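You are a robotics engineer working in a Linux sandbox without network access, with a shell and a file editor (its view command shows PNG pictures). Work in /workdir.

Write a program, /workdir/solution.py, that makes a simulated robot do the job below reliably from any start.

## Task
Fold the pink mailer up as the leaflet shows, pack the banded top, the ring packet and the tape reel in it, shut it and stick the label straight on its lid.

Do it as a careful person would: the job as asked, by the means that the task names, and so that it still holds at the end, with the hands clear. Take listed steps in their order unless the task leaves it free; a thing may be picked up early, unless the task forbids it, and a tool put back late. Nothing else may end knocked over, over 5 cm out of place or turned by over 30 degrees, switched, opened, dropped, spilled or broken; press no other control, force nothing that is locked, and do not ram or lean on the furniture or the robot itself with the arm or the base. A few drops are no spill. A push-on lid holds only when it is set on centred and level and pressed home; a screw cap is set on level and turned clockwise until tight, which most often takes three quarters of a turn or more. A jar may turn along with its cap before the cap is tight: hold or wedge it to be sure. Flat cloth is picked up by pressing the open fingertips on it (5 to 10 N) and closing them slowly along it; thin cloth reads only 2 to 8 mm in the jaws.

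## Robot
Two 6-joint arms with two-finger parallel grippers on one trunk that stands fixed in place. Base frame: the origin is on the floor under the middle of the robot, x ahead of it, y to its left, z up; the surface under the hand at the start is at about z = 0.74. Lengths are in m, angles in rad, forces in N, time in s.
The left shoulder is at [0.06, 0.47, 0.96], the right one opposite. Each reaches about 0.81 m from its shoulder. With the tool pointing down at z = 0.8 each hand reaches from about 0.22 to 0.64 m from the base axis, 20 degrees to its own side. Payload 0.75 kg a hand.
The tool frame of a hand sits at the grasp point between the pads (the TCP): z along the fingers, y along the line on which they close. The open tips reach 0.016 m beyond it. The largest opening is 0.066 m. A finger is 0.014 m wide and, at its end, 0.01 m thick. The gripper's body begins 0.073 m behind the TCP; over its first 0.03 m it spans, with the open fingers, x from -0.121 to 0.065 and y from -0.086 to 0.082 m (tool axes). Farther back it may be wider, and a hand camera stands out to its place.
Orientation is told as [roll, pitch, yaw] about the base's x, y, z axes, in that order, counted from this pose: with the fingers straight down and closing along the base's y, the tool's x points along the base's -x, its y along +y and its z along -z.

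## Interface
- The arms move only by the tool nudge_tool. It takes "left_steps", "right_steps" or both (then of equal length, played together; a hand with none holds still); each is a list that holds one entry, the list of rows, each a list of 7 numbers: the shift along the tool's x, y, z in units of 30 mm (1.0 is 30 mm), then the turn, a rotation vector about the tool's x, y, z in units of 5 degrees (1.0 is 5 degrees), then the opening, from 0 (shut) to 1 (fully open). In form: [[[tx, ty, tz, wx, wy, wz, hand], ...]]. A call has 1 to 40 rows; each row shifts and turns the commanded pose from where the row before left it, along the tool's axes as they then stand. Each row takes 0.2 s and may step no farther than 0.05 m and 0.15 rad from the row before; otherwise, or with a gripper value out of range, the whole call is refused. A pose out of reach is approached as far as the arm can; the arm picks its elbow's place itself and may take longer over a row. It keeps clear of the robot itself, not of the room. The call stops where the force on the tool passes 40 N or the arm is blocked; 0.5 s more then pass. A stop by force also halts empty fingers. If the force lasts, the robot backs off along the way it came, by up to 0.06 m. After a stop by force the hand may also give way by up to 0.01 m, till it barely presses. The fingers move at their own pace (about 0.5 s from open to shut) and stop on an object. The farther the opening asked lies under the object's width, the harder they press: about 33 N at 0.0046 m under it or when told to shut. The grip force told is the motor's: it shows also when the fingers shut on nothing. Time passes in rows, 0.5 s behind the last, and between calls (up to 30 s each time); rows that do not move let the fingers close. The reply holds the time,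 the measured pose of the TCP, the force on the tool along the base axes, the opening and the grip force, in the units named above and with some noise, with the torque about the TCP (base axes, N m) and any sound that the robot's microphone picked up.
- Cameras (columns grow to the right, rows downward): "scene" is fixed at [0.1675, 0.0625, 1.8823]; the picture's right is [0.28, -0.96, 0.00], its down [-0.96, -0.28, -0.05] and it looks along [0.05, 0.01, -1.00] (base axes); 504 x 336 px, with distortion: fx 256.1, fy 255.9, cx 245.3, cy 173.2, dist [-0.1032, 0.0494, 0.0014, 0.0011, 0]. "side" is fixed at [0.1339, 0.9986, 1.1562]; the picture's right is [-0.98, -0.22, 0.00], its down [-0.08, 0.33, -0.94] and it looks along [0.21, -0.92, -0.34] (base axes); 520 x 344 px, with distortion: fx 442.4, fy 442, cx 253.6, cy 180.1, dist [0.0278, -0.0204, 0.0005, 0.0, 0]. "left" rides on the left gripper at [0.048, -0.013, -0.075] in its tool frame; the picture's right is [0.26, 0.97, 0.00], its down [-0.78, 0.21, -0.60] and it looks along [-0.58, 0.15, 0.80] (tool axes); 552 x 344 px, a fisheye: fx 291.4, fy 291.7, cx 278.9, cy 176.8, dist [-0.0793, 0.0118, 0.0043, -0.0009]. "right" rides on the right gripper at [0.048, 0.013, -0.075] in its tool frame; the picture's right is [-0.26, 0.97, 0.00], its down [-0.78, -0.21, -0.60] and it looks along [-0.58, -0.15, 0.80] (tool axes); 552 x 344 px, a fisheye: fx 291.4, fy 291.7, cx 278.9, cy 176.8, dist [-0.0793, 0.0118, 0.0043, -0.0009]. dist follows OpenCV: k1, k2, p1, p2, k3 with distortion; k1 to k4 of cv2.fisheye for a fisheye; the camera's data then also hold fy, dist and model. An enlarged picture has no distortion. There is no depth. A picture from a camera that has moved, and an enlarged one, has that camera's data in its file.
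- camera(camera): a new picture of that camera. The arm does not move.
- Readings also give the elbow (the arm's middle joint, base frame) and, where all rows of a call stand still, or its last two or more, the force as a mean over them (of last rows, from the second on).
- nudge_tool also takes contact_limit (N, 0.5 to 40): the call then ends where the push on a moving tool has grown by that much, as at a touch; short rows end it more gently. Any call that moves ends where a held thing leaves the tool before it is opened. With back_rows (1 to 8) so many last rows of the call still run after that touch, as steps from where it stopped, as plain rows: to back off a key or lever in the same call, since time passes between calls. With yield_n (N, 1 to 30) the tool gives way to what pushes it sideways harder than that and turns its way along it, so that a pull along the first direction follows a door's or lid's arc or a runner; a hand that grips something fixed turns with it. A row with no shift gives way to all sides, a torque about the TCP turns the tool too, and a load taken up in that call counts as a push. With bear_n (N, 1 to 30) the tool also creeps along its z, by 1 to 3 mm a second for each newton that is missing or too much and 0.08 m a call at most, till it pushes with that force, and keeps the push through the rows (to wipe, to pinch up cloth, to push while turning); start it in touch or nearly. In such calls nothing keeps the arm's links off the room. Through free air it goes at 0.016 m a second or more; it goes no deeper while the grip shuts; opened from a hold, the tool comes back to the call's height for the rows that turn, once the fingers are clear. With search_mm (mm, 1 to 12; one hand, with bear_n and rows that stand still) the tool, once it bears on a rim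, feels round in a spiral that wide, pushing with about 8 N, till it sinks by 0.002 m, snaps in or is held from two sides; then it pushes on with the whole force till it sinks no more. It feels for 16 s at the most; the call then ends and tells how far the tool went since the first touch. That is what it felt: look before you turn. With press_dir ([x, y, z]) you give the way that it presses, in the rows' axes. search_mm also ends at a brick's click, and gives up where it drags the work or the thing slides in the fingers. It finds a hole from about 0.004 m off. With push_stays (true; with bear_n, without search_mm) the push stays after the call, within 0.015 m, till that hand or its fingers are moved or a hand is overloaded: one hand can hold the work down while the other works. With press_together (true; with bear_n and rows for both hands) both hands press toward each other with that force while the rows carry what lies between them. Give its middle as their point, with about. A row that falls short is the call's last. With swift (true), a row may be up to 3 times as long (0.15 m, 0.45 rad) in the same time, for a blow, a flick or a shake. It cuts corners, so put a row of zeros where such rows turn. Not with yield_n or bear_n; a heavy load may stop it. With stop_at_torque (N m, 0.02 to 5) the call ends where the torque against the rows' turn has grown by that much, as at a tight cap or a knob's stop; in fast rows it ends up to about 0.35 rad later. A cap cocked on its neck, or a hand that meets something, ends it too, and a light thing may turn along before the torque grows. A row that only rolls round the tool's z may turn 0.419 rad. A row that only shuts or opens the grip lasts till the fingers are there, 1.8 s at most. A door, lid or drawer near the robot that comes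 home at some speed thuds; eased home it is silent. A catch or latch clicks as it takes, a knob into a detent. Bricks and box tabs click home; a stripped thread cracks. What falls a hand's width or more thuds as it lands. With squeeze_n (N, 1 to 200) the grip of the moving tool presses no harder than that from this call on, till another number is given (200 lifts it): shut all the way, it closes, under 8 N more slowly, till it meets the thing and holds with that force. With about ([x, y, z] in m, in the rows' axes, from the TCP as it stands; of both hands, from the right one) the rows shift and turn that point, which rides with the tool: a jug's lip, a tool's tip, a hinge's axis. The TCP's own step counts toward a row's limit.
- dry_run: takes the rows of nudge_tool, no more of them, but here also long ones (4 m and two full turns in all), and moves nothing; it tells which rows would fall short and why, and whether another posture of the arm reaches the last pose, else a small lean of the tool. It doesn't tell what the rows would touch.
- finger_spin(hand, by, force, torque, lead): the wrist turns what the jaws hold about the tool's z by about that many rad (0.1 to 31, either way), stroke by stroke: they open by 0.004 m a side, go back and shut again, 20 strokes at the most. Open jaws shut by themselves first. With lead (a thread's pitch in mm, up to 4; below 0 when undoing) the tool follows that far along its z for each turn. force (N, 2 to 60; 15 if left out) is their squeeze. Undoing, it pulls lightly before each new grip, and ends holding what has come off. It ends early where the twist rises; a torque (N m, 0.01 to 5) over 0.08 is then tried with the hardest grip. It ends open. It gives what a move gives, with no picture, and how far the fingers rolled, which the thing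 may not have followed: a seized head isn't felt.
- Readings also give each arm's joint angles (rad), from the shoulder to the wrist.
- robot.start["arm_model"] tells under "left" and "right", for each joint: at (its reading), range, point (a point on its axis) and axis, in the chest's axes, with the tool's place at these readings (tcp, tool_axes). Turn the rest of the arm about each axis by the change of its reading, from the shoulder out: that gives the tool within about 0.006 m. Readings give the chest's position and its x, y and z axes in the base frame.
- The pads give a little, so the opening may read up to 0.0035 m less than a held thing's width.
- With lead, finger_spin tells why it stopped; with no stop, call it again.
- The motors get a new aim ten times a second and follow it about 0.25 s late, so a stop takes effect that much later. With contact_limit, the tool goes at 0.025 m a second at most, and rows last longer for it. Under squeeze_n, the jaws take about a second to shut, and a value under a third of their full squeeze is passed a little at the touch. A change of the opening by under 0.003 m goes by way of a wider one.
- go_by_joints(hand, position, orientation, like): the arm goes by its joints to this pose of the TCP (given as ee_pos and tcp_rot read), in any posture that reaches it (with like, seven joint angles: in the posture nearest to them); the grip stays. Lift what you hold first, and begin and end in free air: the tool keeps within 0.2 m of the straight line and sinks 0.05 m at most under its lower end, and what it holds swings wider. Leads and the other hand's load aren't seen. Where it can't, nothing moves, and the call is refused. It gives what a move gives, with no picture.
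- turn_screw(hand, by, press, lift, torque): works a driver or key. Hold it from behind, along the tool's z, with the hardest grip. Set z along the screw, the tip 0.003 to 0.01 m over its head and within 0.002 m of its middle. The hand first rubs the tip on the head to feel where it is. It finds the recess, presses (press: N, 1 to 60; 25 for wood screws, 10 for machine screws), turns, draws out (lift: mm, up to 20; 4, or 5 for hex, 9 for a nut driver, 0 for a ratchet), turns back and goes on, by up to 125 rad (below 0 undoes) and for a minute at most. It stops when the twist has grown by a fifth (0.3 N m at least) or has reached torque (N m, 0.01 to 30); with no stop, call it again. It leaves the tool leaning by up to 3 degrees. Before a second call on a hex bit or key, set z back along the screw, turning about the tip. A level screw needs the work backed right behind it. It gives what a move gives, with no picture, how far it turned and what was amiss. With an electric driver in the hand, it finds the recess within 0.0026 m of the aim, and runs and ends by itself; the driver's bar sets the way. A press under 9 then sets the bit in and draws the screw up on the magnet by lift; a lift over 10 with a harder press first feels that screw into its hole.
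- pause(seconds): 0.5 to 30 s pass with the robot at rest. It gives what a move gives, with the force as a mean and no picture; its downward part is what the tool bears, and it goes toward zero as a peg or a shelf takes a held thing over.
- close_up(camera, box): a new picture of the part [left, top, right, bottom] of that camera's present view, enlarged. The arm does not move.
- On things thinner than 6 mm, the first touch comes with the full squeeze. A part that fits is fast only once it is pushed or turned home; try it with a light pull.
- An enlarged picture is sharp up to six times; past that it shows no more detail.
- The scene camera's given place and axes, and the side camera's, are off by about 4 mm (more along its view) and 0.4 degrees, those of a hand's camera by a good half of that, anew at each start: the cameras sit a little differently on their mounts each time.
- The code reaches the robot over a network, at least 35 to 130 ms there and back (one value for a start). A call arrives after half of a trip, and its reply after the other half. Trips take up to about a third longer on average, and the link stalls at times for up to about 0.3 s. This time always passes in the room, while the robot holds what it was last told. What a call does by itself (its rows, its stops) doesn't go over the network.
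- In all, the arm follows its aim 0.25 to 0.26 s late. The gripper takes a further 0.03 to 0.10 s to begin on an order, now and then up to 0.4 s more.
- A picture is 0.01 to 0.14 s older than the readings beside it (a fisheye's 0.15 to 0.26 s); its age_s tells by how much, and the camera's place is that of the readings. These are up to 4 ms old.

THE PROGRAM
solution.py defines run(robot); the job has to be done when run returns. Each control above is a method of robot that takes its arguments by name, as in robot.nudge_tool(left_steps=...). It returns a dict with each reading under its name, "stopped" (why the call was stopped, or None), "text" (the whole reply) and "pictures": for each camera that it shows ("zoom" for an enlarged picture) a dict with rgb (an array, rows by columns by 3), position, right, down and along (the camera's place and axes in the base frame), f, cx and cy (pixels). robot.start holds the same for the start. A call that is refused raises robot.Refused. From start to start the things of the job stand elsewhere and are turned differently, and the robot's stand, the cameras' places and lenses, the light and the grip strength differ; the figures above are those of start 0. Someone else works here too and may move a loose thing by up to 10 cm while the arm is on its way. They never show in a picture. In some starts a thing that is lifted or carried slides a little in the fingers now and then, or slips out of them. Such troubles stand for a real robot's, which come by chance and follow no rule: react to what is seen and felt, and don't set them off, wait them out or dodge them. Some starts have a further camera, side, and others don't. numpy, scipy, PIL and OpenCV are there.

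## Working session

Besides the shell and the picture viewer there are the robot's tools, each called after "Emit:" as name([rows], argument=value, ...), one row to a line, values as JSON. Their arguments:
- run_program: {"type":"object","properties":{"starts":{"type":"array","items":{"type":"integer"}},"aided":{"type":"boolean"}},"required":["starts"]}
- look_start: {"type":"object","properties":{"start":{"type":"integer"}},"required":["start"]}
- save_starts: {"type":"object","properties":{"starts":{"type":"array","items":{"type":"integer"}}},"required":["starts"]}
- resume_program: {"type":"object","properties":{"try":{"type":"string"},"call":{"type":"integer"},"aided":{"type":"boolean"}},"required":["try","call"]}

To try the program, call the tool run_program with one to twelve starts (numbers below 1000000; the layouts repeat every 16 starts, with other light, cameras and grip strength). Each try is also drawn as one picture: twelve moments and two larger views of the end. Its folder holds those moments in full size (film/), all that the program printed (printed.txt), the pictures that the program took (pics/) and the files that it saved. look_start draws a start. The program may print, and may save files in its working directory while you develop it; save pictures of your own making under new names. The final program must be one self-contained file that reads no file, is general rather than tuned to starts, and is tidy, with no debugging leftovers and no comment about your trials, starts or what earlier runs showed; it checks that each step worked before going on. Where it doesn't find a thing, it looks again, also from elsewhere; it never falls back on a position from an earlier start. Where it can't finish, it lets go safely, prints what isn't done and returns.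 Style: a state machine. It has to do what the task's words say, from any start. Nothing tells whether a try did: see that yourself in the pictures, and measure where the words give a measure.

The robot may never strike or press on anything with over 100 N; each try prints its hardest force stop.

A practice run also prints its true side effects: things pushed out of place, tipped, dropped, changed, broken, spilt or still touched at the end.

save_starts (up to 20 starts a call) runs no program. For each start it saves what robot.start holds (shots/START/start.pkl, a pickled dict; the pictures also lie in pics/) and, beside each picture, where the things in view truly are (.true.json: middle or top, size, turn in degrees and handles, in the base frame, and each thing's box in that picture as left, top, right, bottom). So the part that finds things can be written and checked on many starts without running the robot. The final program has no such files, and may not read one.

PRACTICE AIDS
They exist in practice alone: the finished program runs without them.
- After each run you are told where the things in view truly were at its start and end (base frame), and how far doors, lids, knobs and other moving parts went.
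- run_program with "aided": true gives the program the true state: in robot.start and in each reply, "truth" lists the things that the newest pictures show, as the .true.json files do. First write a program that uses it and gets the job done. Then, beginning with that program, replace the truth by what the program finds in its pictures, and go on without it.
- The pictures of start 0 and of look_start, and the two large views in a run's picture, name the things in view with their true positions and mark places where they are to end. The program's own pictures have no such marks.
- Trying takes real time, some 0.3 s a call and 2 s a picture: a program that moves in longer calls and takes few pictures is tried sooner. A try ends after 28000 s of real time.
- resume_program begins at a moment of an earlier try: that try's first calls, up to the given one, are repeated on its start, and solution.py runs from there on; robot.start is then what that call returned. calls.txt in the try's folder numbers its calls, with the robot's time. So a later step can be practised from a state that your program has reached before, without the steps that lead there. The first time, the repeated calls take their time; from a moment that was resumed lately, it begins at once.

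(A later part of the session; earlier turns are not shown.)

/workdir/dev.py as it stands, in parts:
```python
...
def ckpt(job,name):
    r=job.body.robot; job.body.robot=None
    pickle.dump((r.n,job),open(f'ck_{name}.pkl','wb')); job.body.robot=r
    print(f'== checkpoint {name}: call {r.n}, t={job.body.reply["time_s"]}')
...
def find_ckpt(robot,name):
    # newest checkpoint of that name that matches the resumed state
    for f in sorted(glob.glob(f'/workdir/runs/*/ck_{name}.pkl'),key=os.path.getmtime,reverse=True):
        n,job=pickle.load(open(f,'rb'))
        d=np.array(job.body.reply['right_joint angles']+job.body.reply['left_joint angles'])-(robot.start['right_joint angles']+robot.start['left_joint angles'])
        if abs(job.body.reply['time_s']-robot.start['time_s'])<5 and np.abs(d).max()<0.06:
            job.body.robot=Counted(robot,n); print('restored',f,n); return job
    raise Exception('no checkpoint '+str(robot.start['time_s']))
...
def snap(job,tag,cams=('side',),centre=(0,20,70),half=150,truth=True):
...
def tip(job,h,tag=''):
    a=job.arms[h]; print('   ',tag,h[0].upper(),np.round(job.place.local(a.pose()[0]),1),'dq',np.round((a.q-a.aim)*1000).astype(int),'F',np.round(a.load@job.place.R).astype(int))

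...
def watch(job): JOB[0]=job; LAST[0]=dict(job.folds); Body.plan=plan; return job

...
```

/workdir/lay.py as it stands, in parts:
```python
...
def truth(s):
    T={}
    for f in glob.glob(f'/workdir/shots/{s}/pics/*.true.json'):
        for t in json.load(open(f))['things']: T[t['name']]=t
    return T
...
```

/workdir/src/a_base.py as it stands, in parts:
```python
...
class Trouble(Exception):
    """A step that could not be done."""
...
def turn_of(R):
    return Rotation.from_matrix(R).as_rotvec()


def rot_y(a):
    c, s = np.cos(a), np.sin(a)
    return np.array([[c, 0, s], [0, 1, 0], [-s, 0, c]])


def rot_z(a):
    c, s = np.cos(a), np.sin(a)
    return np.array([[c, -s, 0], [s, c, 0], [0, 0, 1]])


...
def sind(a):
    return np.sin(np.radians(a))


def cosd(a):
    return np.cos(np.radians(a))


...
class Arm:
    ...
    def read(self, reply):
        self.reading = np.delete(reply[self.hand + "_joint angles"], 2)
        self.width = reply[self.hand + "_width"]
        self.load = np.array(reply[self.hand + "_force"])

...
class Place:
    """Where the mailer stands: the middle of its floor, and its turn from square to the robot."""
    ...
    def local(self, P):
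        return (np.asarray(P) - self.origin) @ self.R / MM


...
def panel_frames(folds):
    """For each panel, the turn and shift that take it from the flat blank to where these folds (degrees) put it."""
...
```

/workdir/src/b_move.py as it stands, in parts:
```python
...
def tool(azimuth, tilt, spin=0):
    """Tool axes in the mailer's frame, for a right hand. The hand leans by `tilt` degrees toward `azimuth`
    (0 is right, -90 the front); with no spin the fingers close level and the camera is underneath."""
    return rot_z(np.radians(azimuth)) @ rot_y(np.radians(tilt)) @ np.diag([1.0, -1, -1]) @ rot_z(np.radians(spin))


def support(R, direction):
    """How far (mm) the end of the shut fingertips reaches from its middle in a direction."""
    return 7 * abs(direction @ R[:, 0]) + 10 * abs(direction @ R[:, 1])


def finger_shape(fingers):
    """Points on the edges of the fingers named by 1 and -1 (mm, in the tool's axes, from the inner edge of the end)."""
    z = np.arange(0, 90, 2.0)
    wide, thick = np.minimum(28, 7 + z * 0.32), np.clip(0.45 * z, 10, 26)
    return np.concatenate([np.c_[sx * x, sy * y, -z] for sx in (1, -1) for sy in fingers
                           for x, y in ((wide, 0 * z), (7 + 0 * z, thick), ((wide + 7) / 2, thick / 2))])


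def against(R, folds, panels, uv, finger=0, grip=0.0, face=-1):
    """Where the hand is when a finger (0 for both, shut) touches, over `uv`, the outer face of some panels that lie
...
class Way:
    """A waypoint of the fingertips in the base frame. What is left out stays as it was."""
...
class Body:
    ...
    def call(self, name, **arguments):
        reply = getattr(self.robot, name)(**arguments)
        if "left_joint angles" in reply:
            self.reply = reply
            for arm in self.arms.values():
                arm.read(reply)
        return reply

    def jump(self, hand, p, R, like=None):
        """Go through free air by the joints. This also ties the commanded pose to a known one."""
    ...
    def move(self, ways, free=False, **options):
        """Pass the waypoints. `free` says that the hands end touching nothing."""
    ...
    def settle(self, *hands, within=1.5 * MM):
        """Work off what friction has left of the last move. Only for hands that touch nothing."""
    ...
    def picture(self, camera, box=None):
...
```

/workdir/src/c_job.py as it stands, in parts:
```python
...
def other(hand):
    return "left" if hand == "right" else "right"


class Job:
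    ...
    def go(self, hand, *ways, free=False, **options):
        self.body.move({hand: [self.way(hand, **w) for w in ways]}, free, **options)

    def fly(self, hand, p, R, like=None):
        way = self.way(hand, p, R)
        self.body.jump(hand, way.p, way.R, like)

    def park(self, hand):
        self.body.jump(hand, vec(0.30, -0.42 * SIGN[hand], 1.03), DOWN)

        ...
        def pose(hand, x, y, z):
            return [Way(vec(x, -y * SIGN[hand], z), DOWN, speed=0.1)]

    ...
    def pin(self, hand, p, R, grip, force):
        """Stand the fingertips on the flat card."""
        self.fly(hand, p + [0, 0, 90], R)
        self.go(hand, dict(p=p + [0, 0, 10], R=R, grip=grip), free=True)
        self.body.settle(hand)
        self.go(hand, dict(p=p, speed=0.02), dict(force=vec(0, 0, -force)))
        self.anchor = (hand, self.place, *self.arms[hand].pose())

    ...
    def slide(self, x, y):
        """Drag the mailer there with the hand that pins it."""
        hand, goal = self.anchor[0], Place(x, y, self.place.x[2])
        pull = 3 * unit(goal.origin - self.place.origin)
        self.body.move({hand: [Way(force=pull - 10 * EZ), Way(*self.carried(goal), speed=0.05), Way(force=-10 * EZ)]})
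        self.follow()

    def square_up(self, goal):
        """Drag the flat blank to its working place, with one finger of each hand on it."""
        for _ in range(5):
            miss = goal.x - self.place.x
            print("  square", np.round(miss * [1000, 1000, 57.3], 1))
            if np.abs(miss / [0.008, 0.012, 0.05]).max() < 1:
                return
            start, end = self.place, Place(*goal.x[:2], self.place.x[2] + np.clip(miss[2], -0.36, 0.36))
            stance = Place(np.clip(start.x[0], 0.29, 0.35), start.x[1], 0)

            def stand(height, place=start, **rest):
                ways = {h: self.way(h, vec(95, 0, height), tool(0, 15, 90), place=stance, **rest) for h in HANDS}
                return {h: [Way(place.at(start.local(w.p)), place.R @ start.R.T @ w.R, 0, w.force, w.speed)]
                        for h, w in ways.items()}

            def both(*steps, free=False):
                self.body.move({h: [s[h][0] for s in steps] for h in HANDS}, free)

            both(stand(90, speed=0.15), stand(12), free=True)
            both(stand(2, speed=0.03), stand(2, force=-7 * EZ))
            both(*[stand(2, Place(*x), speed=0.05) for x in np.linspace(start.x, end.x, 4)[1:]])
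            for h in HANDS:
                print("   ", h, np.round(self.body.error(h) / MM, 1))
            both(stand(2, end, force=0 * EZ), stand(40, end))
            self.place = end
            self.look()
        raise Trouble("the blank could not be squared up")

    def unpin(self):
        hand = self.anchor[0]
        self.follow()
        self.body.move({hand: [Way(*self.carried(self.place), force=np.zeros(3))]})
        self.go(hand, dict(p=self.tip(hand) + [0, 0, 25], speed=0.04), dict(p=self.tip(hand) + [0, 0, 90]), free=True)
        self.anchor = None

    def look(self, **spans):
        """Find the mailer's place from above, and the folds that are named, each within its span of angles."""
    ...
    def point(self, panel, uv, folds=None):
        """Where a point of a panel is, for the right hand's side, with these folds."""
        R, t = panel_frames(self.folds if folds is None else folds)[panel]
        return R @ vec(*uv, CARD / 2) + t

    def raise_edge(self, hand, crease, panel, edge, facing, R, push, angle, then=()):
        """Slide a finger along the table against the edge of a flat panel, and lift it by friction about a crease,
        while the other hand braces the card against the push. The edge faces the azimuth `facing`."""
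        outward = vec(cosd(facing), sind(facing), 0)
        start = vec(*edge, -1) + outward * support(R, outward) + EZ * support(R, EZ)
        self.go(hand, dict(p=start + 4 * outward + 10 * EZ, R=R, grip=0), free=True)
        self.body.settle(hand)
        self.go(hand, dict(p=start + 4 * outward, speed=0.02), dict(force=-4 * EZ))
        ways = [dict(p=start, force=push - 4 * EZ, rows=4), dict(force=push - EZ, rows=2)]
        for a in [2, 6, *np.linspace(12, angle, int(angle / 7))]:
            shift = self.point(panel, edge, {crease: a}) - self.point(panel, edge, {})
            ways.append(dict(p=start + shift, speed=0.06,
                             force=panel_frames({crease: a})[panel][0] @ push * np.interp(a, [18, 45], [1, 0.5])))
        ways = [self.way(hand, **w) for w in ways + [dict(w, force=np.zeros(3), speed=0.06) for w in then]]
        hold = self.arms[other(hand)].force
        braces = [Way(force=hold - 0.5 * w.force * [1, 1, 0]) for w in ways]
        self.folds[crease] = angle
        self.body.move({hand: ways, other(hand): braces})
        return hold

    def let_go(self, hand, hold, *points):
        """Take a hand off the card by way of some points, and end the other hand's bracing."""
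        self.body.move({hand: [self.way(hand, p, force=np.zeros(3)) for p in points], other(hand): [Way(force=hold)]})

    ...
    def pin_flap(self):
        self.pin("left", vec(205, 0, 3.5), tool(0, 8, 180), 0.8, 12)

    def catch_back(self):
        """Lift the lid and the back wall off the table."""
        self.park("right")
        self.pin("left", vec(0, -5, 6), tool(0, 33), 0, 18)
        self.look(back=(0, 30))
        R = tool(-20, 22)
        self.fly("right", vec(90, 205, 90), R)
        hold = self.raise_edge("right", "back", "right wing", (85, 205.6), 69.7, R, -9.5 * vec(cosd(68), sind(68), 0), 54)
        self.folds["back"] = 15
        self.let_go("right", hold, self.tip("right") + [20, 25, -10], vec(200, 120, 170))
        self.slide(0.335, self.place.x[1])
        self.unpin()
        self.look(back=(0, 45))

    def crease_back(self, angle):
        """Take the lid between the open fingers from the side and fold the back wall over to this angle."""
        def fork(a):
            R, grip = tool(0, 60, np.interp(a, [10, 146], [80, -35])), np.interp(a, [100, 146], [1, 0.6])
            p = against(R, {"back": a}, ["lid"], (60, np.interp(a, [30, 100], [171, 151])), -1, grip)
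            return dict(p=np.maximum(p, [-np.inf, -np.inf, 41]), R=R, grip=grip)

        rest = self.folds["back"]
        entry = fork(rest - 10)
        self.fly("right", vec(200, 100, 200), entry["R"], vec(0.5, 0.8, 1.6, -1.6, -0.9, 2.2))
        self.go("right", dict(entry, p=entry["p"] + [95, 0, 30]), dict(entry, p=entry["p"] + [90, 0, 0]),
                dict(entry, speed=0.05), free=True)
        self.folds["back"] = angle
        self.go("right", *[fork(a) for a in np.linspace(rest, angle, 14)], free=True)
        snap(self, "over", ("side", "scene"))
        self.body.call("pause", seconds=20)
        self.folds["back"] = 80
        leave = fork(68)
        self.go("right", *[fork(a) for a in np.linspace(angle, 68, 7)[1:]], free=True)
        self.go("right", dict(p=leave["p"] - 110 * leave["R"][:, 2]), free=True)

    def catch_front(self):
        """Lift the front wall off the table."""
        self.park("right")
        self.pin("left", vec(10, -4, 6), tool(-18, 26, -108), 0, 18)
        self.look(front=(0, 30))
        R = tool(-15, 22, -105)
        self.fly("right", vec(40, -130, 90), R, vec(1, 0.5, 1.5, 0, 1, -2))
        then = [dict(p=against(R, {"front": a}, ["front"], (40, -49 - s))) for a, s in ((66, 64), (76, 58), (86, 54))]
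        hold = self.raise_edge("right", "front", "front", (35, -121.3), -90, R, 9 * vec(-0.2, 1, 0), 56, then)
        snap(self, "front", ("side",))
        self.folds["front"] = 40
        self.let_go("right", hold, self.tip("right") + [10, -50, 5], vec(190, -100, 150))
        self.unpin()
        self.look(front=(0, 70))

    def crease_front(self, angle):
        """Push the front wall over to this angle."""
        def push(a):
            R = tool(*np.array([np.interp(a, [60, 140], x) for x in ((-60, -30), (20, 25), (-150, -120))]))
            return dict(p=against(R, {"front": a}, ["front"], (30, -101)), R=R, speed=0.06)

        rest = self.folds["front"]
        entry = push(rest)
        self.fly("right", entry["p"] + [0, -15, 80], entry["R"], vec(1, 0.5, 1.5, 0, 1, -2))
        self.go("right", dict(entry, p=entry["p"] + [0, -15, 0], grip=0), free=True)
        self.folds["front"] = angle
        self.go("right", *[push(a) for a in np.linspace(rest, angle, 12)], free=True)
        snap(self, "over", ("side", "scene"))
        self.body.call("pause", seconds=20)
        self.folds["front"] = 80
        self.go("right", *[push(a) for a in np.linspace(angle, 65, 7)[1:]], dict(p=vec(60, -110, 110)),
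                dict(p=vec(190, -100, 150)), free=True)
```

```bash
cd /workdir; python - <<'E'
s=open('src/b_move.py').read()
a=s.index('def support'); b=s.index('def finger_shape')
s=s[:a]+'''def pad_tool(facing, out, side=0, camera=-90):
    """Tool axes with the fingers closing along the azimuth `facing`. The hand leans that way by `out` degrees, and by
    `side` degrees toward its camera, which stands `camera` degrees round from there."""
    return rot_z(np.radians(facing)) @ rot_y(np.radians(out)) @ tool(camera, side)


def pad_corner(R, grip, outward):
    """From the middle of the hand: the lower corner of the outer finger's pad, with the height of the lowest point."""
    y = R[:, 1] * np.sign(R[:, 1] @ outward)
    corner = 33 * grip * y - 7 * R[:, 0] * np.sign(R[2, 0].round(6))
    return corner + EZ * min(0, 10 * y[2])


'''+s[b:]
open('src/b_move.py','w').write(s)
s=open('src/c_job.py').read()
a=s.index('    def raise_edge'); b=s.index('    def let_go')
s=s[:a]+'''    def edge_ways(self, crease, panel, edge, facing, R, grip, push, angle, start=None):
        """Waypoints that lay the outer finger's pad against the edge of a panel that lies on the table, lift it by
        friction about a crease and, once it is steep, take it deeper between the fingers."""
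        outward = vec(cosd(facing), sind(facing), 0)
        start = vec(*edge, -1) - pad_corner(R, grip, outward)
        ways = [dict(p=start, force=push - 4 * EZ, rows=3), dict(force=push - EZ, rows=2)]
        for a in [2, 6, *np.linspace(12, angle, int(angle / 7))]:
            shift = self.point(panel, edge, {crease: a}) - self.point(panel, edge, {})
            ways.append(dict(p=start + shift + R[:, 2] * np.interp(a, [42, 70], [0, 18]), speed=0.06,
                             force=panel_frames({crease: a})[panel][0] @ push * np.interp(a, [20, 45, 60], [1, 0.6, 0])))
        return ways

    def lift_edge(self, hand, facing, R, grip, ways):
        """Come down beside an edge and pass these waypoints, while the other hand braces the card against the push.
        Gives the force with which that hand held the card before."""
        beside = ways[0]["p"] + 5 * vec(cosd(facing), sind(facing), 0)
        self.go(hand, dict(p=beside + 10 * EZ, R=R, grip=grip), free=True)
        self.body.settle(hand)
        self.go(hand, dict(p=beside, speed=0.02), dict(force=-4 * EZ))
        ways = [self.way(hand, **w) for w in ways]
        hold = self.arms[other(hand)].force
        self.body.move({hand: ways, other(hand): [Way(force=hold - 0.4 * w.force * [1, 1, 0]) for w in ways]})
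        return hold

'''+s[b:]
a=s.index('    def catch_back'); b=s.index('    def crease_back')
s=s[:a]+'''    def catch_back(self):
        """Lift the lid and the back wall off the table."""
        self.park("right")
        self.pin("left", vec(0, -18, 6), tool(0, 33), 0, 14)
        self.look(back=(0, 30))
        R = pad_tool(69.7, 8, 20)
        ways = self.edge_ways("back", "right wing", (88, 204.4), 69.7, R, 0.7, -5 * vec(cosd(68), sind(68), 0), 64)
        self.fly("right", ways[0]["p"] + 90 * EZ, R)
        hold = self.lift_edge("right", 69.7, R, 0.7, ways)
        snap(self, "back")
        self.folds["back"] = 25
        self.let_go("right", hold, self.tip("right") + [15, 40, -15], vec(150, 150, 170), vec(210, 100, 170))
        self.slide(0.35, self.place.x[1])
        self.unpin()
        self.look(back=(0, 45))

'''+s[b:]
a=s.index('    def catch_front')
s=s[:a]+'''    def catch_front(self):
        """Lift the front wall off the table."""
        self.park("right")
        self.pin("left", vec(10, -4, 6), tool(-18, 26, -108), 0, 14)
        self.look(front=(0, 30))
        R = pad_tool(-90, 8, 18, 90)
        ways = self.edge_ways("front", "front", (58, -121.3), -90, R, 0.6, 6 * vec(-0.3, 0.95, 0), 72)
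        self.fly("right", ways[0]["p"] + 90 * EZ, R)
        hold = self.lift_edge("right", -90, R, 0.6, ways)
        snap(self, "front")
        self.folds["front"] = 35
        self.let_go("right", hold, self.tip("right") + [10, -35, 0], vec(120, -100, 110), vec(190, -100, 150))
        self.unpin()
        self.look(front=(0, 70))

    def crease_front(self, angle):
        """Push the front wall over to this angle."""
        def push(a):
            R = pad_tool(-90, np.interp(a, [30, 110], [10, 32]), 12, 90)
            if a < 65:
                p = self.point("front", (35, -121.3), {"front": a}) + 17 * R[:, 2] - pad_corner(R, 0.5, -EY)
            else:
                p = against(R, {"front": a}, ["front"], (30, -104), 1, 0.5)
            return dict(p=p, R=R, grip=0.5, speed=0.06)

        rest = self.folds["front"]
        entry = push(rest)
        self.fly("right", entry["p"] + [0, -8, 80], entry["R"])
        self.go("right", dict(entry, p=entry["p"] + [0, -8, 30]), dict(entry, p=entry["p"] + [0, -8, 0]), free=True)
        self.folds["front"] = angle
        self.go("right", *[push(a) for a in np.linspace(rest, angle, 12)], free=True)
        snap(self, "over", ("side", "scene"))
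        self.body.call("pause", seconds=20)
        self.folds["front"] = 80
        leave = push(68)
        self.go("right", *[push(a) for a in np.linspace(angle, 68, 7)[1:]], dict(p=leave["p"] - 50 * leave["R"][:, 2]),
                dict(p=vec(190, -100, 150)), free=True)
'''
a=s.index('    def square_up'); b=s.index('    def unpin')
s=s[:a]+'''    def square_up(self, goal, u=95, R=tool(0, 15, 90)):
        """Drag the mailer to a place, with the shut fingers of each hand on its side flaps, u mm from the middle."""
        for _ in range(6):
            miss = goal.x - self.place.x
            print("  square", np.round(miss * [1000, 1000, 57.3], 1))
            if np.abs(miss / [0.008, 0.012, 0.05]).max() < 1:
                return
            start, end = self.place, Place(*goal.x[:2], self.place.x[2] + np.clip(miss[2], -0.36, 0.36))
            stance = start if self.folds else Place(np.clip(start.x[0], 0.29, 0.35), start.x[1], 0)

            def stand(height, place=start, **rest):
                ways = {h: self.way(h, vec(u, 0, height), R, place=stance, **rest) for h in HANDS}
                return {h: Way(place.at(start.local(w.p)), place.R @ start.R.T @ w.R, 0, w.force, w.speed)
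                        for h, w in ways.items()}

            def both(*steps, free=False):
                self.body.move({h: [s[h] for s in steps] for h in HANDS}, free)

            for hand, way in stand(90).items():
                if np.linalg.norm(turn_of(way.R.T @ self.arms[hand].pose()[1])) > 0.5:
                    self.body.jump(hand, way.p, way.R)
            both(stand(90, speed=0.15), stand(12), free=True)
            both(stand(2, speed=0.03), stand(2, force=-7 * EZ))
            both(*[stand(2, Place(*x), speed=0.05) for x in np.linspace(start.x, end.x, 4)[1:]])
            both(stand(2, end, force=0 * EZ), stand(40, end))
            self.place = end
            self.look(**{name: (a - 12, a + 6) for name, a in self.folds.items() if name in ("front", "back") and a > 5})
        raise Trouble("the mailer could not be squared up")

'''+s[b:]
s=s.replace('tool(0, 8, 180), 0.8, 12)','tool(0, 8, 180), 0.8, 16)')
s=s.replace('''np.interp(a, [100, 146], [1, 0.6])''','''np.interp(a, [100, 150], [1, 0.5])''')
open('src/c_job.py','w').write(s)
E
cat > solution.py <<'E'
import sys; sys.path.insert(0,'/workdir')
from dev import *
def run(robot):
    job=watch(find_ckpt(robot,'square'))
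    job.catch_back()
    job.pin_flap()
    ckpt(job,'back1')
    job.crease_back(154)
    job.look(back=(50,110),lid=(-10,30))
    job.unpin()
    job.square_up(Place(0.415,job.place.x[1],0),200,tool(0,8,180))
    ckpt(job,'back2')
    job.catch_front()
    job.pin_flap()
    ckpt(job,'front1')
    job.crease_front(152)
    job.look(back=(50,110),front=(50,110))
    snap(job,'free',cams=('side','scene'))
    ckpt(job,'front2')
E
```

```text
(no output)
```

Emit:
resume_program(try="021_start5", call=52, aided=true)

```text
start 5: the program crashed; ended at 214 s after 67 calls; force stops 1, the hardest at 40 N; side effects: order box left inner is still touched; picture: runs/036_start5/film.png
truly, at the start (base frame, m): pink mailer middle [0.334, 0.048, 0.741], turned -101.0 degrees; banded top middle [0.447, 0.372, 0.757], turned -83.0 degrees; pink mailer inside top [0.338, 0.047, 0.743], turned -101.0 degrees; ring packet middle [0.372, 0.389, 0.757], turned -95.0 degrees; tape reel middle [0.304, 0.341, 0.757], turned -87.0 degrees; label middle [0.325, -0.325, 0.815], turned -90.0 degrees; small green board middle [0.378, 0.369, 0.744], turned -87.0 degrees; pink mailer left inner wall middle [0.373, 0.243, 0.741], turned to 0.0 degrees (shut 90.0, open 0.0); pink mailer left wall top middle [0.365, 0.205, 0.741], turned to 0.0 degrees (shut 90.0, open 0.0); pink mailer right outer wall middle [0.31, -0.07, 0.741], turned to -0.0 degrees (shut 90.0, open 0.0); pink mailer right front ear middle [0.232, -0.035, 0.741], turned to -0.0 degrees (shut 90.0, open 0.0); pink mailer right wall top middle [0.302, -0.109, 0.741], turned to 0.0 degrees (shut 90.0, open 0.0); pink mailer front wall middle [0.25, 0.065, 0.741], turned to -0.0 degrees (shut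 90.0, open 0.0); pink mailer left outer wall middle [0.357, 0.166, 0.741], turned to -0.0 degrees (shut 90.0, open 0.0); pink mailer right back ear middle [0.396, -0.068, 0.741], turned to 0.0 degrees (shut 90.0, open 0.0); pink mailer right inner wall middle [0.295, -0.147, 0.741], turned to 0.0 degrees (shut 90.0, open 0.0)
truly, at the end (base frame, m): pink mailer middle [0.408, 0.021, 0.742], turned -90.0 degrees; banded top middle [0.447, 0.372, 0.757], turned -83.0 degrees; pink mailer inside top [0.412, 0.021, 0.743], turned -90.0 degrees; ring packet middle [0.372, 0.389, 0.757], turned -95.0 degrees; tape reel middle [0.304, 0.341, 0.757], turned -87.0 degrees; label middle [0.325, -0.325, 0.815], turned -90.0 degrees; pink mailer left inner wall middle [0.406, 0.22, 0.741], turned to 0.2 degrees (shut 90.0, open 0.0); pink mailer front wall middle [0.323, 0.02, 0.742], turned to 0.7 degrees (shut 90.0, open 0.0); pink mailer left wall top middle [0.406, 0.181, 0.741], turned to -0.2 degrees (shut 90.0, open 0.0); pink mailer right front ear middle [0.325, -0.081, 0.742], turned to 0.0 degrees (shut 90.0, open 0.0); pink mailer left outer wall middle [0.407, 0.141, 0.742], turned to -0.0 degrees (shut 90.0, open 0.0); pink mailer left front ear middle [0.323, 0.122, 0.742], turned to 0.0 degrees (shut 90.0, open 0.0); pink mailer left back ear middle [0.491, 0.123, 0.742], turned to 0.0 degrees (shut 90.0, open 0.0); small green board middle [0.378, 0.369, 0.744], turned -87.0 degrees; pink mailer right outer wall middle [0.409, -0.099, 0.742], turned to 0.0 degrees (shut 90.0, open 0.0); pink mailer right wall top middle [0.409, -0.139, 0.742], turned to -0.2 degrees (shut 90.0, open 0.0)
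truly, parts that move: pink mailer left inner wall turns from 90 (shut) to 0 (open) degrees: 0 at the start, 0 to 0.2 on the way, 0.2 at the end; pink mailer left wall top turns from 90 (shut) to 0 (open) degrees: 0 at the start, -0.2 to 0.1 on the way, -0.2 at the end; pink mailer right outer wall turns from 90 (shut) to 0 (open) degrees: -0 at the start, -0 to 0.3 on the way, 0 at the end; pink mailer right front ear turns from 90 (shut) to 0 (open) degrees: -0 at the start, -0 to -0 on the way, 0 at the end; pink mailer right wall top turns from 90 (shut) to 0 (open) degrees: 0 at the start, -0.2 to 0.1 on the way, -0.2 at the end; pink mailer front wall turns from 90 (shut) to 0 (open) degrees: -0 at the start, -0 to 0.7 on the way, 0.7 at the end; pink mailer left outer wall turns from 90 (shut) to 0 (open) degrees: -0 at the start, -0 to -0 on the way, -0 at the end; pink mailer right back ear turns from 90 (shut) to 0 (open) degrees: 0 at the start, 0 to 0 on the way, 0 at the end
l 52
  look [ 2.   0.9 -0.8] 312 {'back': '-0.2+-0.2'}
[65] 01 back: L[ 3 -19 5] e[ 1 1 -1] F[-4 -3 18] w0 R[ 68 99 132] e[ 0 1 -1] F[-9 9 -2] w47  RLW=1 | box [-5 -6  1] yaw 0.9 tilt 0
  look [0.2 0.8 1.2] 326 {'back': '-0.0+-0.2'}
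== checkpoint back1: call 74, t=110.5
  [77] near: r:fing-right wing=-1 r:fing-lid=4 r:rail-right wing=6
[79] 02 over: L[-206 0 3] e[-1 0 0] F[-2 -4 28] w53 R[ 65 -54 40] e[ 0 0 -1] F[0 0 4] w33  | box [-5 -6  2] yaw 0.4 tilt 0
  [81] near: r:fing-right wing=-1 r:rail-right wing=6
  look [ 0.1 -0.2 -0. ] 255 {'back': '2.4+-1.5', 'lid': '43.2+-0.9'}
  square [77.3  0.   2.4]
  look [-11.1   0.5  -0.5] 242 {}
  square [11.1 -0.5  0.5]
  look [-2.8 -0.1 -0.4] 233 {}
  square [2.8 0.1 0.4]
== checkpoint back2: call 96, t=171.9
  look [ 0.4 -0.9  0.1] 244 {'front': '-0.9+-1.6'}
  [106] near: l:rail-Rrail=4
  [108] near: l:rail-Rrail=4
  [109] near: l:rail-Rfing=-7 l:brk-Rbrk=4 l:rail-Rrail=4
[110] 03 front: L[-11 -3 4] e[ 0 1 -2] F[-4 -3 19] w0 R[ 45 -51 54] e[-1 -1 -3] F[ 6 -5 1] w40  FW=1 | box [-6 -5  1] yaw 0.3 tilt 0
  [111] near: l:rail-Rfing=-4
  look [-0.3 -0.9  0.1] 244 {'front': '-0.5+-1.5'}
== checkpoint front1: call 117, t=209.8
  [119] STOP stopped in row 8 (right hand): the force on the tool passed its limit at 40 N (the readings are from after the stop); the commanded pose is now the measured one
Traceback (most recent call last):
  File "solution.py", line 16, in run
    job.crease_front(152)
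    ~~~~~~~~~~~~~~~~^^^^^
  File "/workdir/src/c_job.py", line 276, in crease_front
    self.go("right", dict(entry, p=entry["p"] + [0, -8, 30]), dict(entry, p=entry["p"] + [0, -8, 0]), free=True)
    ~~~~~~~^^^^^^^^^^^^^^^^^^^^^^^^^^^^^^^^^^^^^^^^^^^^^^^^^^^^^^^^^^^^^^^^^^^^^^^^^^^^^^^^^^^^^^^^^^^^^^^^^^^^^
  File "/workdir/src/c_job.py", line 30, in go
    self.body.move({hand: [self.way(hand, **w) for w in ways]}, free, **options)
    ~~~~~~~~~~~~~~^^^^^^^^^^^^^^^^^^^^^^^^^^^^^^^^^^^^^^^^^^^^^^^^^^^^^^^^^^^^^^
  File "/workdir/src/b_move.py", line 124, in move
    raise Trouble("a move was stopped: %s" % reply["stopped"])
job.Trouble: a move was stopped: stopped in row 8 (right hand): the force on the tool passed its limit at 40 N (the readings are from after the stop); the commanded pose is now the measured one
```

```bash
cd /workdir; cat > solution.py <<'E'
import sys; sys.path.insert(0,'/workdir')
from dev import *
def run(robot):
    job=find_ckpt(robot,'square')
    b=job.body; h='right'; l='left'; a=job.arms[h]
    job.square_up(Place(0.41,job.place.x[1],0))
    job.park(h)
    job.pin(l,vec(10,5,6),tool(0,33),0,14)
    job.look()
    ckpt(job,'test')
    hold=job.arms[l].force
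    out=vec(0,-1,0); edge=vec(58,-121.3,-1)
    def angle():
        b.picture('right'); t=b.robot.truth['pink mailer front wall']; return t['now'] if t['n']==b.robot.n else np.nan
    first=True
    for o,side in ((6,0),(8,18),(4,18),(4,0)):
        R=pad_tool(-90,o,side,90); grip=0.8
        start=edge-pad_corner(R,grip,out)
        if first: job.fly(h,start+[0,0,100],R); first=False
        for P in (4,7):
          for k in range(2):
            job.go(h,dict(p=start+5*out+10*EZ,R=R,grip=grip),free=True); b.settle(h)
            job.go(h,dict(p=start+5*out,speed=0.02),dict(force=-4*EZ))
            s='o%d s%d P%d'%(o,side,P); t=lambda:' %s'%np.round(job.tip(h)-start,1)
            s+=t(); push=-P*out
            def both(*ways):
                ways=[job.way(h,**w) for w in ways]
                b.move({h:ways,l:[Way(force=hold-0.4*w.force*[1,1,0]) for w in ways]})
            both(dict(p=start,force=push-4*EZ,rows=3),dict(force=push-EZ,rows=2)); s+=t()
            both(dict(p=start+2.5*EZ,force=push),dict(p=start+8*EZ-0.4*out,force=push)); s+=t()
            print(s.replace('  ',' '),'FW %.1f'%angle())
            b.move({h:[job.way(h,start+12*EZ+out*8,force=0*EZ)],l:[Way(force=hold)]})
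E
```

```text
(no output)
```

Emit:
resume_program(try="021_start5", call=52, aided=true)

```text
start 5: the program ran to its end; ended at 206 s after 139 calls; force stops 0; side effects: order box is still touched; picture: runs/037_start5/film.png
truly, at the start (base frame, m): pink mailer middle [0.334, 0.048, 0.741], turned -101.0 degrees; banded top middle [0.447, 0.372, 0.757], turned -83.0 degrees; pink mailer inside top [0.338, 0.047, 0.743], turned -101.0 degrees; ring packet middle [0.372, 0.389, 0.757], turned -95.0 degrees; tape reel middle [0.304, 0.341, 0.757], turned -87.0 degrees; label middle [0.325, -0.325, 0.815], turned -90.0 degrees; small green board middle [0.378, 0.369, 0.744], turned -87.0 degrees; pink mailer left inner wall middle [0.373, 0.243, 0.741], turned to 0.0 degrees (shut 90.0, open 0.0); pink mailer left wall top middle [0.365, 0.205, 0.741], turned to 0.0 degrees (shut 90.0, open 0.0); pink mailer right outer wall middle [0.31, -0.07, 0.741], turned to -0.0 degrees (shut 90.0, open 0.0); pink mailer right front ear middle [0.232, -0.035, 0.741], turned to -0.0 degrees (shut 90.0, open 0.0); pink mailer right wall top middle [0.302, -0.109, 0.741], turned to 0.0 degrees (shut 90.0, open 0.0); pink mailer front wall middle [0.25, 0.065, 0.741], turned to -0.0 degrees (shut 90.0, open 0.0); pink mailer left outer wall middle [0.357, 0.166, 0.741], turned to -0.0 degrees (shut 90.0, open 0.0); pink mailer right back ear middle [0.396, -0.068, 0.741], turned to 0.0 degrees (shut 90.0, open 0.0); pink mailer right inner wall middle [0.295, -0.147, 0.741], turned to 0.0 degrees (shut 90.0, open 0.0)
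truly, at the end (base frame, m): pink mailer middle [0.404, 0.029, 0.741], turned -88.0 degrees; banded top middle [0.447, 0.372, 0.757], turned -83.0 degrees; pink mailer inside top [0.408, 0.029, 0.743], turned -88.0 degrees; ring packet middle [0.372, 0.389, 0.757], turned -95.0 degrees; tape reel middle [0.304, 0.341, 0.757], turned -87.0 degrees; label middle [0.325, -0.325, 0.815], turned -90.0 degrees; pink mailer right front ear middle [0.324, -0.076, 0.742], turned to 0.2 degrees (shut 90.0, open 0.0); pink mailer front wall middle [0.319, 0.025, 0.742], turned to 0.7 degrees (shut 90.0, open 0.0); pink mailer back wall middle [0.489, 0.033, 0.742], turned to 0.0 degrees (shut 90.0, open 0.0); pink mailer left outer wall middle [0.398, 0.149, 0.742], turned to 0.1 degrees (shut 90.0, open 0.0); pink mailer left back ear middle [0.483, 0.134, 0.742], turned to 0.2 degrees (shut 90.0, open 0.0); pink mailer left front ear middle [0.315, 0.127, 0.742], turned to 0.1 degrees (shut 90.0, open 0.0); pink mailer right outer wall middle [0.409, -0.091, 0.742], turned to 0.1 degrees (shut 90.0, open 0.0); pink mailer left wall top middle [0.397, 0.189, 0.742], turned to 0.5 degrees (shut 90.0, open 0.0); pink mailer right back ear middle [0.492, -0.069, 0.742], turned to 0.2 degrees (shut 90.0, open 0.0); pink mailer right wall top middle [0.411, -0.131, 0.742], turned to 0.6 degrees (shut 90.0, open 0.0)
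truly, parts that move: pink mailer left inner wall turns from 90 (shut) to 0 (open) degrees: 0 at the start, -0.1 to 0 on the way, -0.1 at the end; pink mailer left wall top turns from 90 (shut) to 0 (open) degrees: 0 at the start, 0 to 0.7 on the way, 0.5 at the end; pink mailer right outer wall turns from 90 (shut) to 0 (open) degrees: -0 at the start, -0 to 0.1 on the way, 0.1 at the end; pink mailer right front ear turns from 90 (shut) to 0 (open) degrees: -0 at the start, -0 to 0.2 on the way, 0.2 at the end; pink mailer right wall top turns from 90 (shut) to 0 (open) degrees: 0 at the start, 0 to 0.9 on the way, 0.6 at the end; pink mailer front wall turns from 90 (shut) to 0 (open) degrees: -0 at the start, -0 to 7.2 on the way, 0.7 at the end; pink mailer left outer wall turns from 90 (shut) to 0 (open) degrees: -0 at the start, -0 to 0.3 on the way, 0.1 at the end; pink mailer right back ear turns from 90 (shut) to 0 (open) degrees: 0 at the start, 0 to 0.2 on the way, 0.2 at the end
restored /workdir/runs/021_start5/ck_square.pkl 52
  square [105.3   0.    1.1]
  look [-5.6  3.7 -0.7] 278 {}
  square [ 5.6 -3.7  0.7]
  look [ 0.5 -1.   0.2] 342 {}
== checkpoint test: call 64, t=90.0
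o6 s0 P4 [ 0.8 -5.9 0. ] [-1.2 -2.1 1.4] [0. 0.8 5.8] FW 3.9
o6 s0 P4 [ 0.6 -6.2 0. ] [-0.8 -3.9 0.6] [1.8 2.1 6.3] FW 4.8
o6 s0 P7 [-0.1 -4.6 0.7] [-0.2 1.9 0.5] [-0.  2.3 4.6] FW 3.8
o6 s0 P7 [ 2. -6.2 0.5] [1. 2.8 1. ] [1.1 3.2 7.1] FW 5.3
o8 s18 P4 [ 0.9 -5.2 -0.5] [ 0.2 -3.7 -0.2] [ 3.5 13.1 10.8] FW 0.9
o8 s18 P4 [ 0.5 -3.  0. ] [-0.3 -2.3 0.1] [0.4 3.2 4.6] FW 4.4
o8 s18 P7 [-0. -3.8 -0.5] [ 0.5 3.4 -0. ] [0.4 4. 6.5] FW 5.7
o8 s18 P7 [-1.9 -4.9 -0.7] [ 0.2 4.4 -0.4] [-0.1 3.9 5.7] FW 4.4
o4 s18 P4 [ 1.7 -3.7 -0.8] [ 0.7 -3.5 -0.4] [ 4.8 13.8 10.2] FW 1.0
o4 s18 P4 [ 0.4 -4.9 -0.4] [1.8 4.1 0.3] [ 3.8 14.7 9.3] FW 1.1
o4 s18 P7 [-1.3 -3.1 0.3] [ 1.1 4.9 -0.1] [ 9.3 26.7 11.2] FW 1.1
o4 s18 P7 [ 1.4 -6.2 -0.3] [4.3 5.5 0.1] [10.4 25.6 10.8] FW 1.0
o4 s0 P4 [-1.1 -5.5 0.8] [-1.5 -4.2 0.8] [3. 6. 6.4] FW 4.6
o4 s0 P4 [ 1.6 -3.7 0.9] [ 0.2 -0.9 0.5] [ 5.1 18.1 12.6] FW 1.1
o4 s0 P7 [ 0. -4.9 -0. ] [1.7 6.5 1.6] [1.6 7.5 9. ] FW 7.2
o4 s0 P7 [ 2.5 -4.7 -0.2] [3.6 7.1 1.2] [3.3 7.4 5. ] FW 3.1
```

```bash
cd /workdir; cat > solution.py <<'E'
import sys; sys.path.insert(0,'/workdir')
from dev import *
def run(robot):
    job=find_ckpt(robot,'square')
    b=job.body; h='right'; l='left'; a=job.arms[h]
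    rng=np.random.default_rng(1)
    def trials(name,edge,facing,R,grip,P,n,lift):
        hold=job.arms[l].force; out=vec(cosd(facing),sind(facing),0)
        start0=vec(*edge,-1)-pad_corner(R,grip,out)
        job.fly(h,start0+[0,0,100],R)
        for k in range(n):
            start=start0+out*rng.uniform(-1,3)
            job.go(h,dict(p=start+5*out+10*EZ,R=R,grip=grip),free=True); b.settle(h)
            job.go(h,dict(p=start+5*out,speed=0.02),dict(force=-4*EZ))
            t=lambda:' (%.1f %.1f)'%((job.tip(h)-start0)@out,(job.tip(h)-start0)[2])
            s=name+t(); push=-P*out
            def both(*ways):
                ways=[job.way(h,**w) for w in ways]
                b.move({h:ways,l:[Way(force=hold-0.4*w.force*[1,1,0]) for w in ways]})
            both(dict(p=start-2*out,force=1.2*push-4*EZ,rows=3),dict(force=1.2*push-2*EZ,rows=3)); s+=t()
            both(dict(p=start+2.5*EZ,force=push,rows=2),dict(p=start+lift*EZ-0.4*out,force=push)); s+=t()
            b.picture('right'); T=b.robot.truth['pink mailer '+name]
            print(s,'up %.1f'%((T['centre'][2]-0.7413)*1000) if T['n']==b.robot.n else '?')
            b.move({h:[job.way(h,start+(lift+4)*EZ+out*8,force=0*EZ)],l:[Way(force=hold)]})
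        job.go(h,dict(p=start+100*EZ))
    job.park(h); job.pin(l,vec(0,-5,6),tool(0,33),0,14); job.look()
    trials('right lid wing',(88,204.4),69.7,pad_tool(69.7,8,20),0.8,7,8,18)
    trials('right inner wall',(232.8,-25),0,pad_tool(0,8,0),0.8,6,5,14)
    job.unpin(); job.square_up(Place(0.41,job.place.x[1],0))
    job.park(h); job.pin(l,vec(10,5,6),tool(0,33),0,14); job.look()
    trials('front wall',(58,-121.3),-90,pad_tool(-90,8,18,90),0.8,7,8,9)
E
```

```text
(no output)
```

Emit:
resume_program(try="021_start5", call=52, aided=true)

```text
start 5: the program ran to its end; ended at 278 s after 194 calls; force stops 0; side effects: order box is still touched; picture: runs/038_start5/film.png
truly, at the start (base frame, m): pink mailer middle [0.334, 0.048, 0.741], turned -101.0 degrees; banded top middle [0.447, 0.372, 0.757], turned -83.0 degrees; pink mailer inside top [0.338, 0.047, 0.743], turned -101.0 degrees; ring packet middle [0.372, 0.389, 0.757], turned -95.0 degrees; tape reel middle [0.304, 0.341, 0.757], turned -87.0 degrees; label middle [0.325, -0.325, 0.815], turned -90.0 degrees; small green board middle [0.378, 0.369, 0.744], turned -87.0 degrees; pink mailer left inner wall middle [0.373, 0.243, 0.741], turned to 0.0 degrees (shut 90.0, open 0.0); pink mailer left wall top middle [0.365, 0.205, 0.741], turned to 0.0 degrees (shut 90.0, open 0.0); pink mailer right outer wall middle [0.31, -0.07, 0.741], turned to -0.0 degrees (shut 90.0, open 0.0); pink mailer right front ear middle [0.232, -0.035, 0.741], turned to -0.0 degrees (shut 90.0, open 0.0); pink mailer right wall top middle [0.302, -0.109, 0.741], turned to 0.0 degrees (shut 90.0, open 0.0); pink mailer front wall middle [0.25, 0.065, 0.741], turned to -0.0 degrees (shut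 90.0, open 0.0); pink mailer left outer wall middle [0.357, 0.166, 0.741], turned to -0.0 degrees (shut 90.0, open 0.0); pink mailer right back ear middle [0.396, -0.068, 0.741], turned to 0.0 degrees (shut 90.0, open 0.0); pink mailer right inner wall middle [0.295, -0.147, 0.741], turned to 0.0 degrees (shut 90.0, open 0.0)
truly, at the end (base frame, m): pink mailer middle [0.4, 0.022, 0.741], turned -87.0 degrees; banded top middle [0.447, 0.372, 0.757], turned -83.0 degrees; pink mailer inside top [0.404, 0.022, 0.743], turned -87.0 degrees; ring packet middle [0.372, 0.389, 0.757], turned -95.0 degrees; tape reel middle [0.304, 0.341, 0.757], turned -87.0 degrees; label middle [0.325, -0.325, 0.815], turned -90.0 degrees; pink mailer back wall middle [0.486, 0.027, 0.741], turned to 0.0 degrees (shut 90.0, open 0.0); pink mailer front wall middle [0.315, 0.018, 0.742], turned to 0.5 degrees (shut 90.0, open 0.0); pink mailer left outer wall middle [0.394, 0.142, 0.742], turned to 0.2 degrees (shut 90.0, open 0.0); pink mailer left back ear middle [0.479, 0.128, 0.742], turned to 0.2 degrees (shut 90.0, open 0.0); pink mailer left front ear middle [0.311, 0.119, 0.742], turned to 0.3 degrees (shut 90.0, open 0.0); pink mailer right front ear middle [0.322, -0.084, 0.742], turned to 0.2 degrees (shut 90.0, open 0.0); pink mailer right outer wall middle [0.406, -0.098, 0.742], turned to 0.1 degrees (shut 90.0, open 0.0); pink mailer left wall top middle [0.392, 0.182, 0.742], turned to 0.8 degrees (shut 90.0, open 0.0); pink mailer right back ear middle [0.489, -0.075, 0.742], turned to 0.1 degrees (shut 90.0, open 0.0); pink mailer lid middle [0.569, 0.031, 0.742], turned to 0.0 degrees (shut 90.0, open 0.0)
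truly, parts that move: pink mailer left inner wall turns from 90 (shut) to 0 (open) degrees: 0 at the start, -0.1 to 0 on the way, -0.1 at the end; pink mailer left wall top turns from 90 (shut) to 0 (open) degrees: 0 at the start, 0 to 1 on the way, 0.8 at the end; pink mailer right outer wall turns from 90 (shut) to 0 (open) degrees: -0 at the start, -0 to 2.7 on the way, 0.1 at the end; pink mailer right front ear turns from 90 (shut) to 0 (open) degrees: -0 at the start, -0 to 0.2 on the way, 0.2 at the end; pink mailer right wall top turns from 90 (shut) to 0 (open) degrees: 0 at the start, 0 to 5.3 on the way, 0.6 at the end; pink mailer front wall turns from 90 (shut) to 0 (open) degrees: -0 at the start, -0 to 7.4 on the way, 0.5 at the end; pink mailer left outer wall turns from 90 (shut) to 0 (open) degrees: -0 at the start, -0 to 0.2 on the way, 0.2 at the end; pink mailer right back ear turns from 90 (shut) to 0 (open) degrees: 0 at the start, 0 to 0.1 on the way, 0.1 at the end
restored /workdir/runs/021_start5/ck_square.pkl 52
  look [ 2.   0.5 -0.8] 311 {}
right lid wing (7.0 -0.5) (-1.0 0.3) (-28.6 14.2) up 0.7
right lid wing (7.6 -1.2) (-1.0 0.1) (-29.5 18.8) up 0.7
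right lid wing (7.9 -1.1) (-0.9 0.3) (-26.1 17.6) up 0.7
right lid wing (9.4 -0.9) (-0.5 -0.4) (-24.6 18.6) up 0.7
right lid wing (5.2 -0.9) (-0.6 0.6) (-37.5 19.3) up 0.7
right lid wing (5.2 -0.9) (-0.8 0.8) (-1.7 17.2) up 12.7
right lid wing (8.7 -1.1) (-0.8 0.8) (-14.2 18.0) up 0.7
right lid wing (6.3 -1.5) (-1.2 -0.5) (-31.7 20.5) up 0.7
right inner wall (7.0 0.6) (0.6 0.4) (0.6 13.1) up 7.7
right inner wall (3.3 -0.0) (0.3 0.6) (0.1 11.4) up 7.7
right inner wall (7.7 0.2) (5.9 0.4) (0.4 12.7) up 8.7
right inner wall (4.2 0.1) (1.2 0.3) (0.4 13.0) up 9.7
right inner wall (3.1 0.3) (1.8 0.2) (0.7 10.7) up 7.7
  square [103.5   0.    2.1]
  look [-6.9 -1.7  0.8] 279 {}
  square [ 6.9  1.7 -0.8]
  look [ 0.1 -0.5  0.1] 343 {}
front wall (6.3 0.2) (-1.5 0.0) (-1.4 5.1) up 2.7
front wall (4.0 -0.6) (-1.3 -0.3) (-2.4 9.1) up 4.7
front wall (4.9 -1.0) (-2.4 -0.3) (-2.8 7.3) up 3.7
front wall (5.1 -0.7) (-2.8 -0.6) (-3.6 8.9) up 4.7
front wall (5.8 -0.3) (-4.1 -0.2) (-3.8 7.4) up 3.7
front wall (4.4 -0.2) (-3.5 -0.1) (-3.8 7.2) up 3.7
front wall (5.7 -0.4) (-4.4 -0.6) (-4.4 7.9) up 3.7
front wall (7.6 0.5) (-4.3 -0.4) (-7.6 9.0) up 0.7
```

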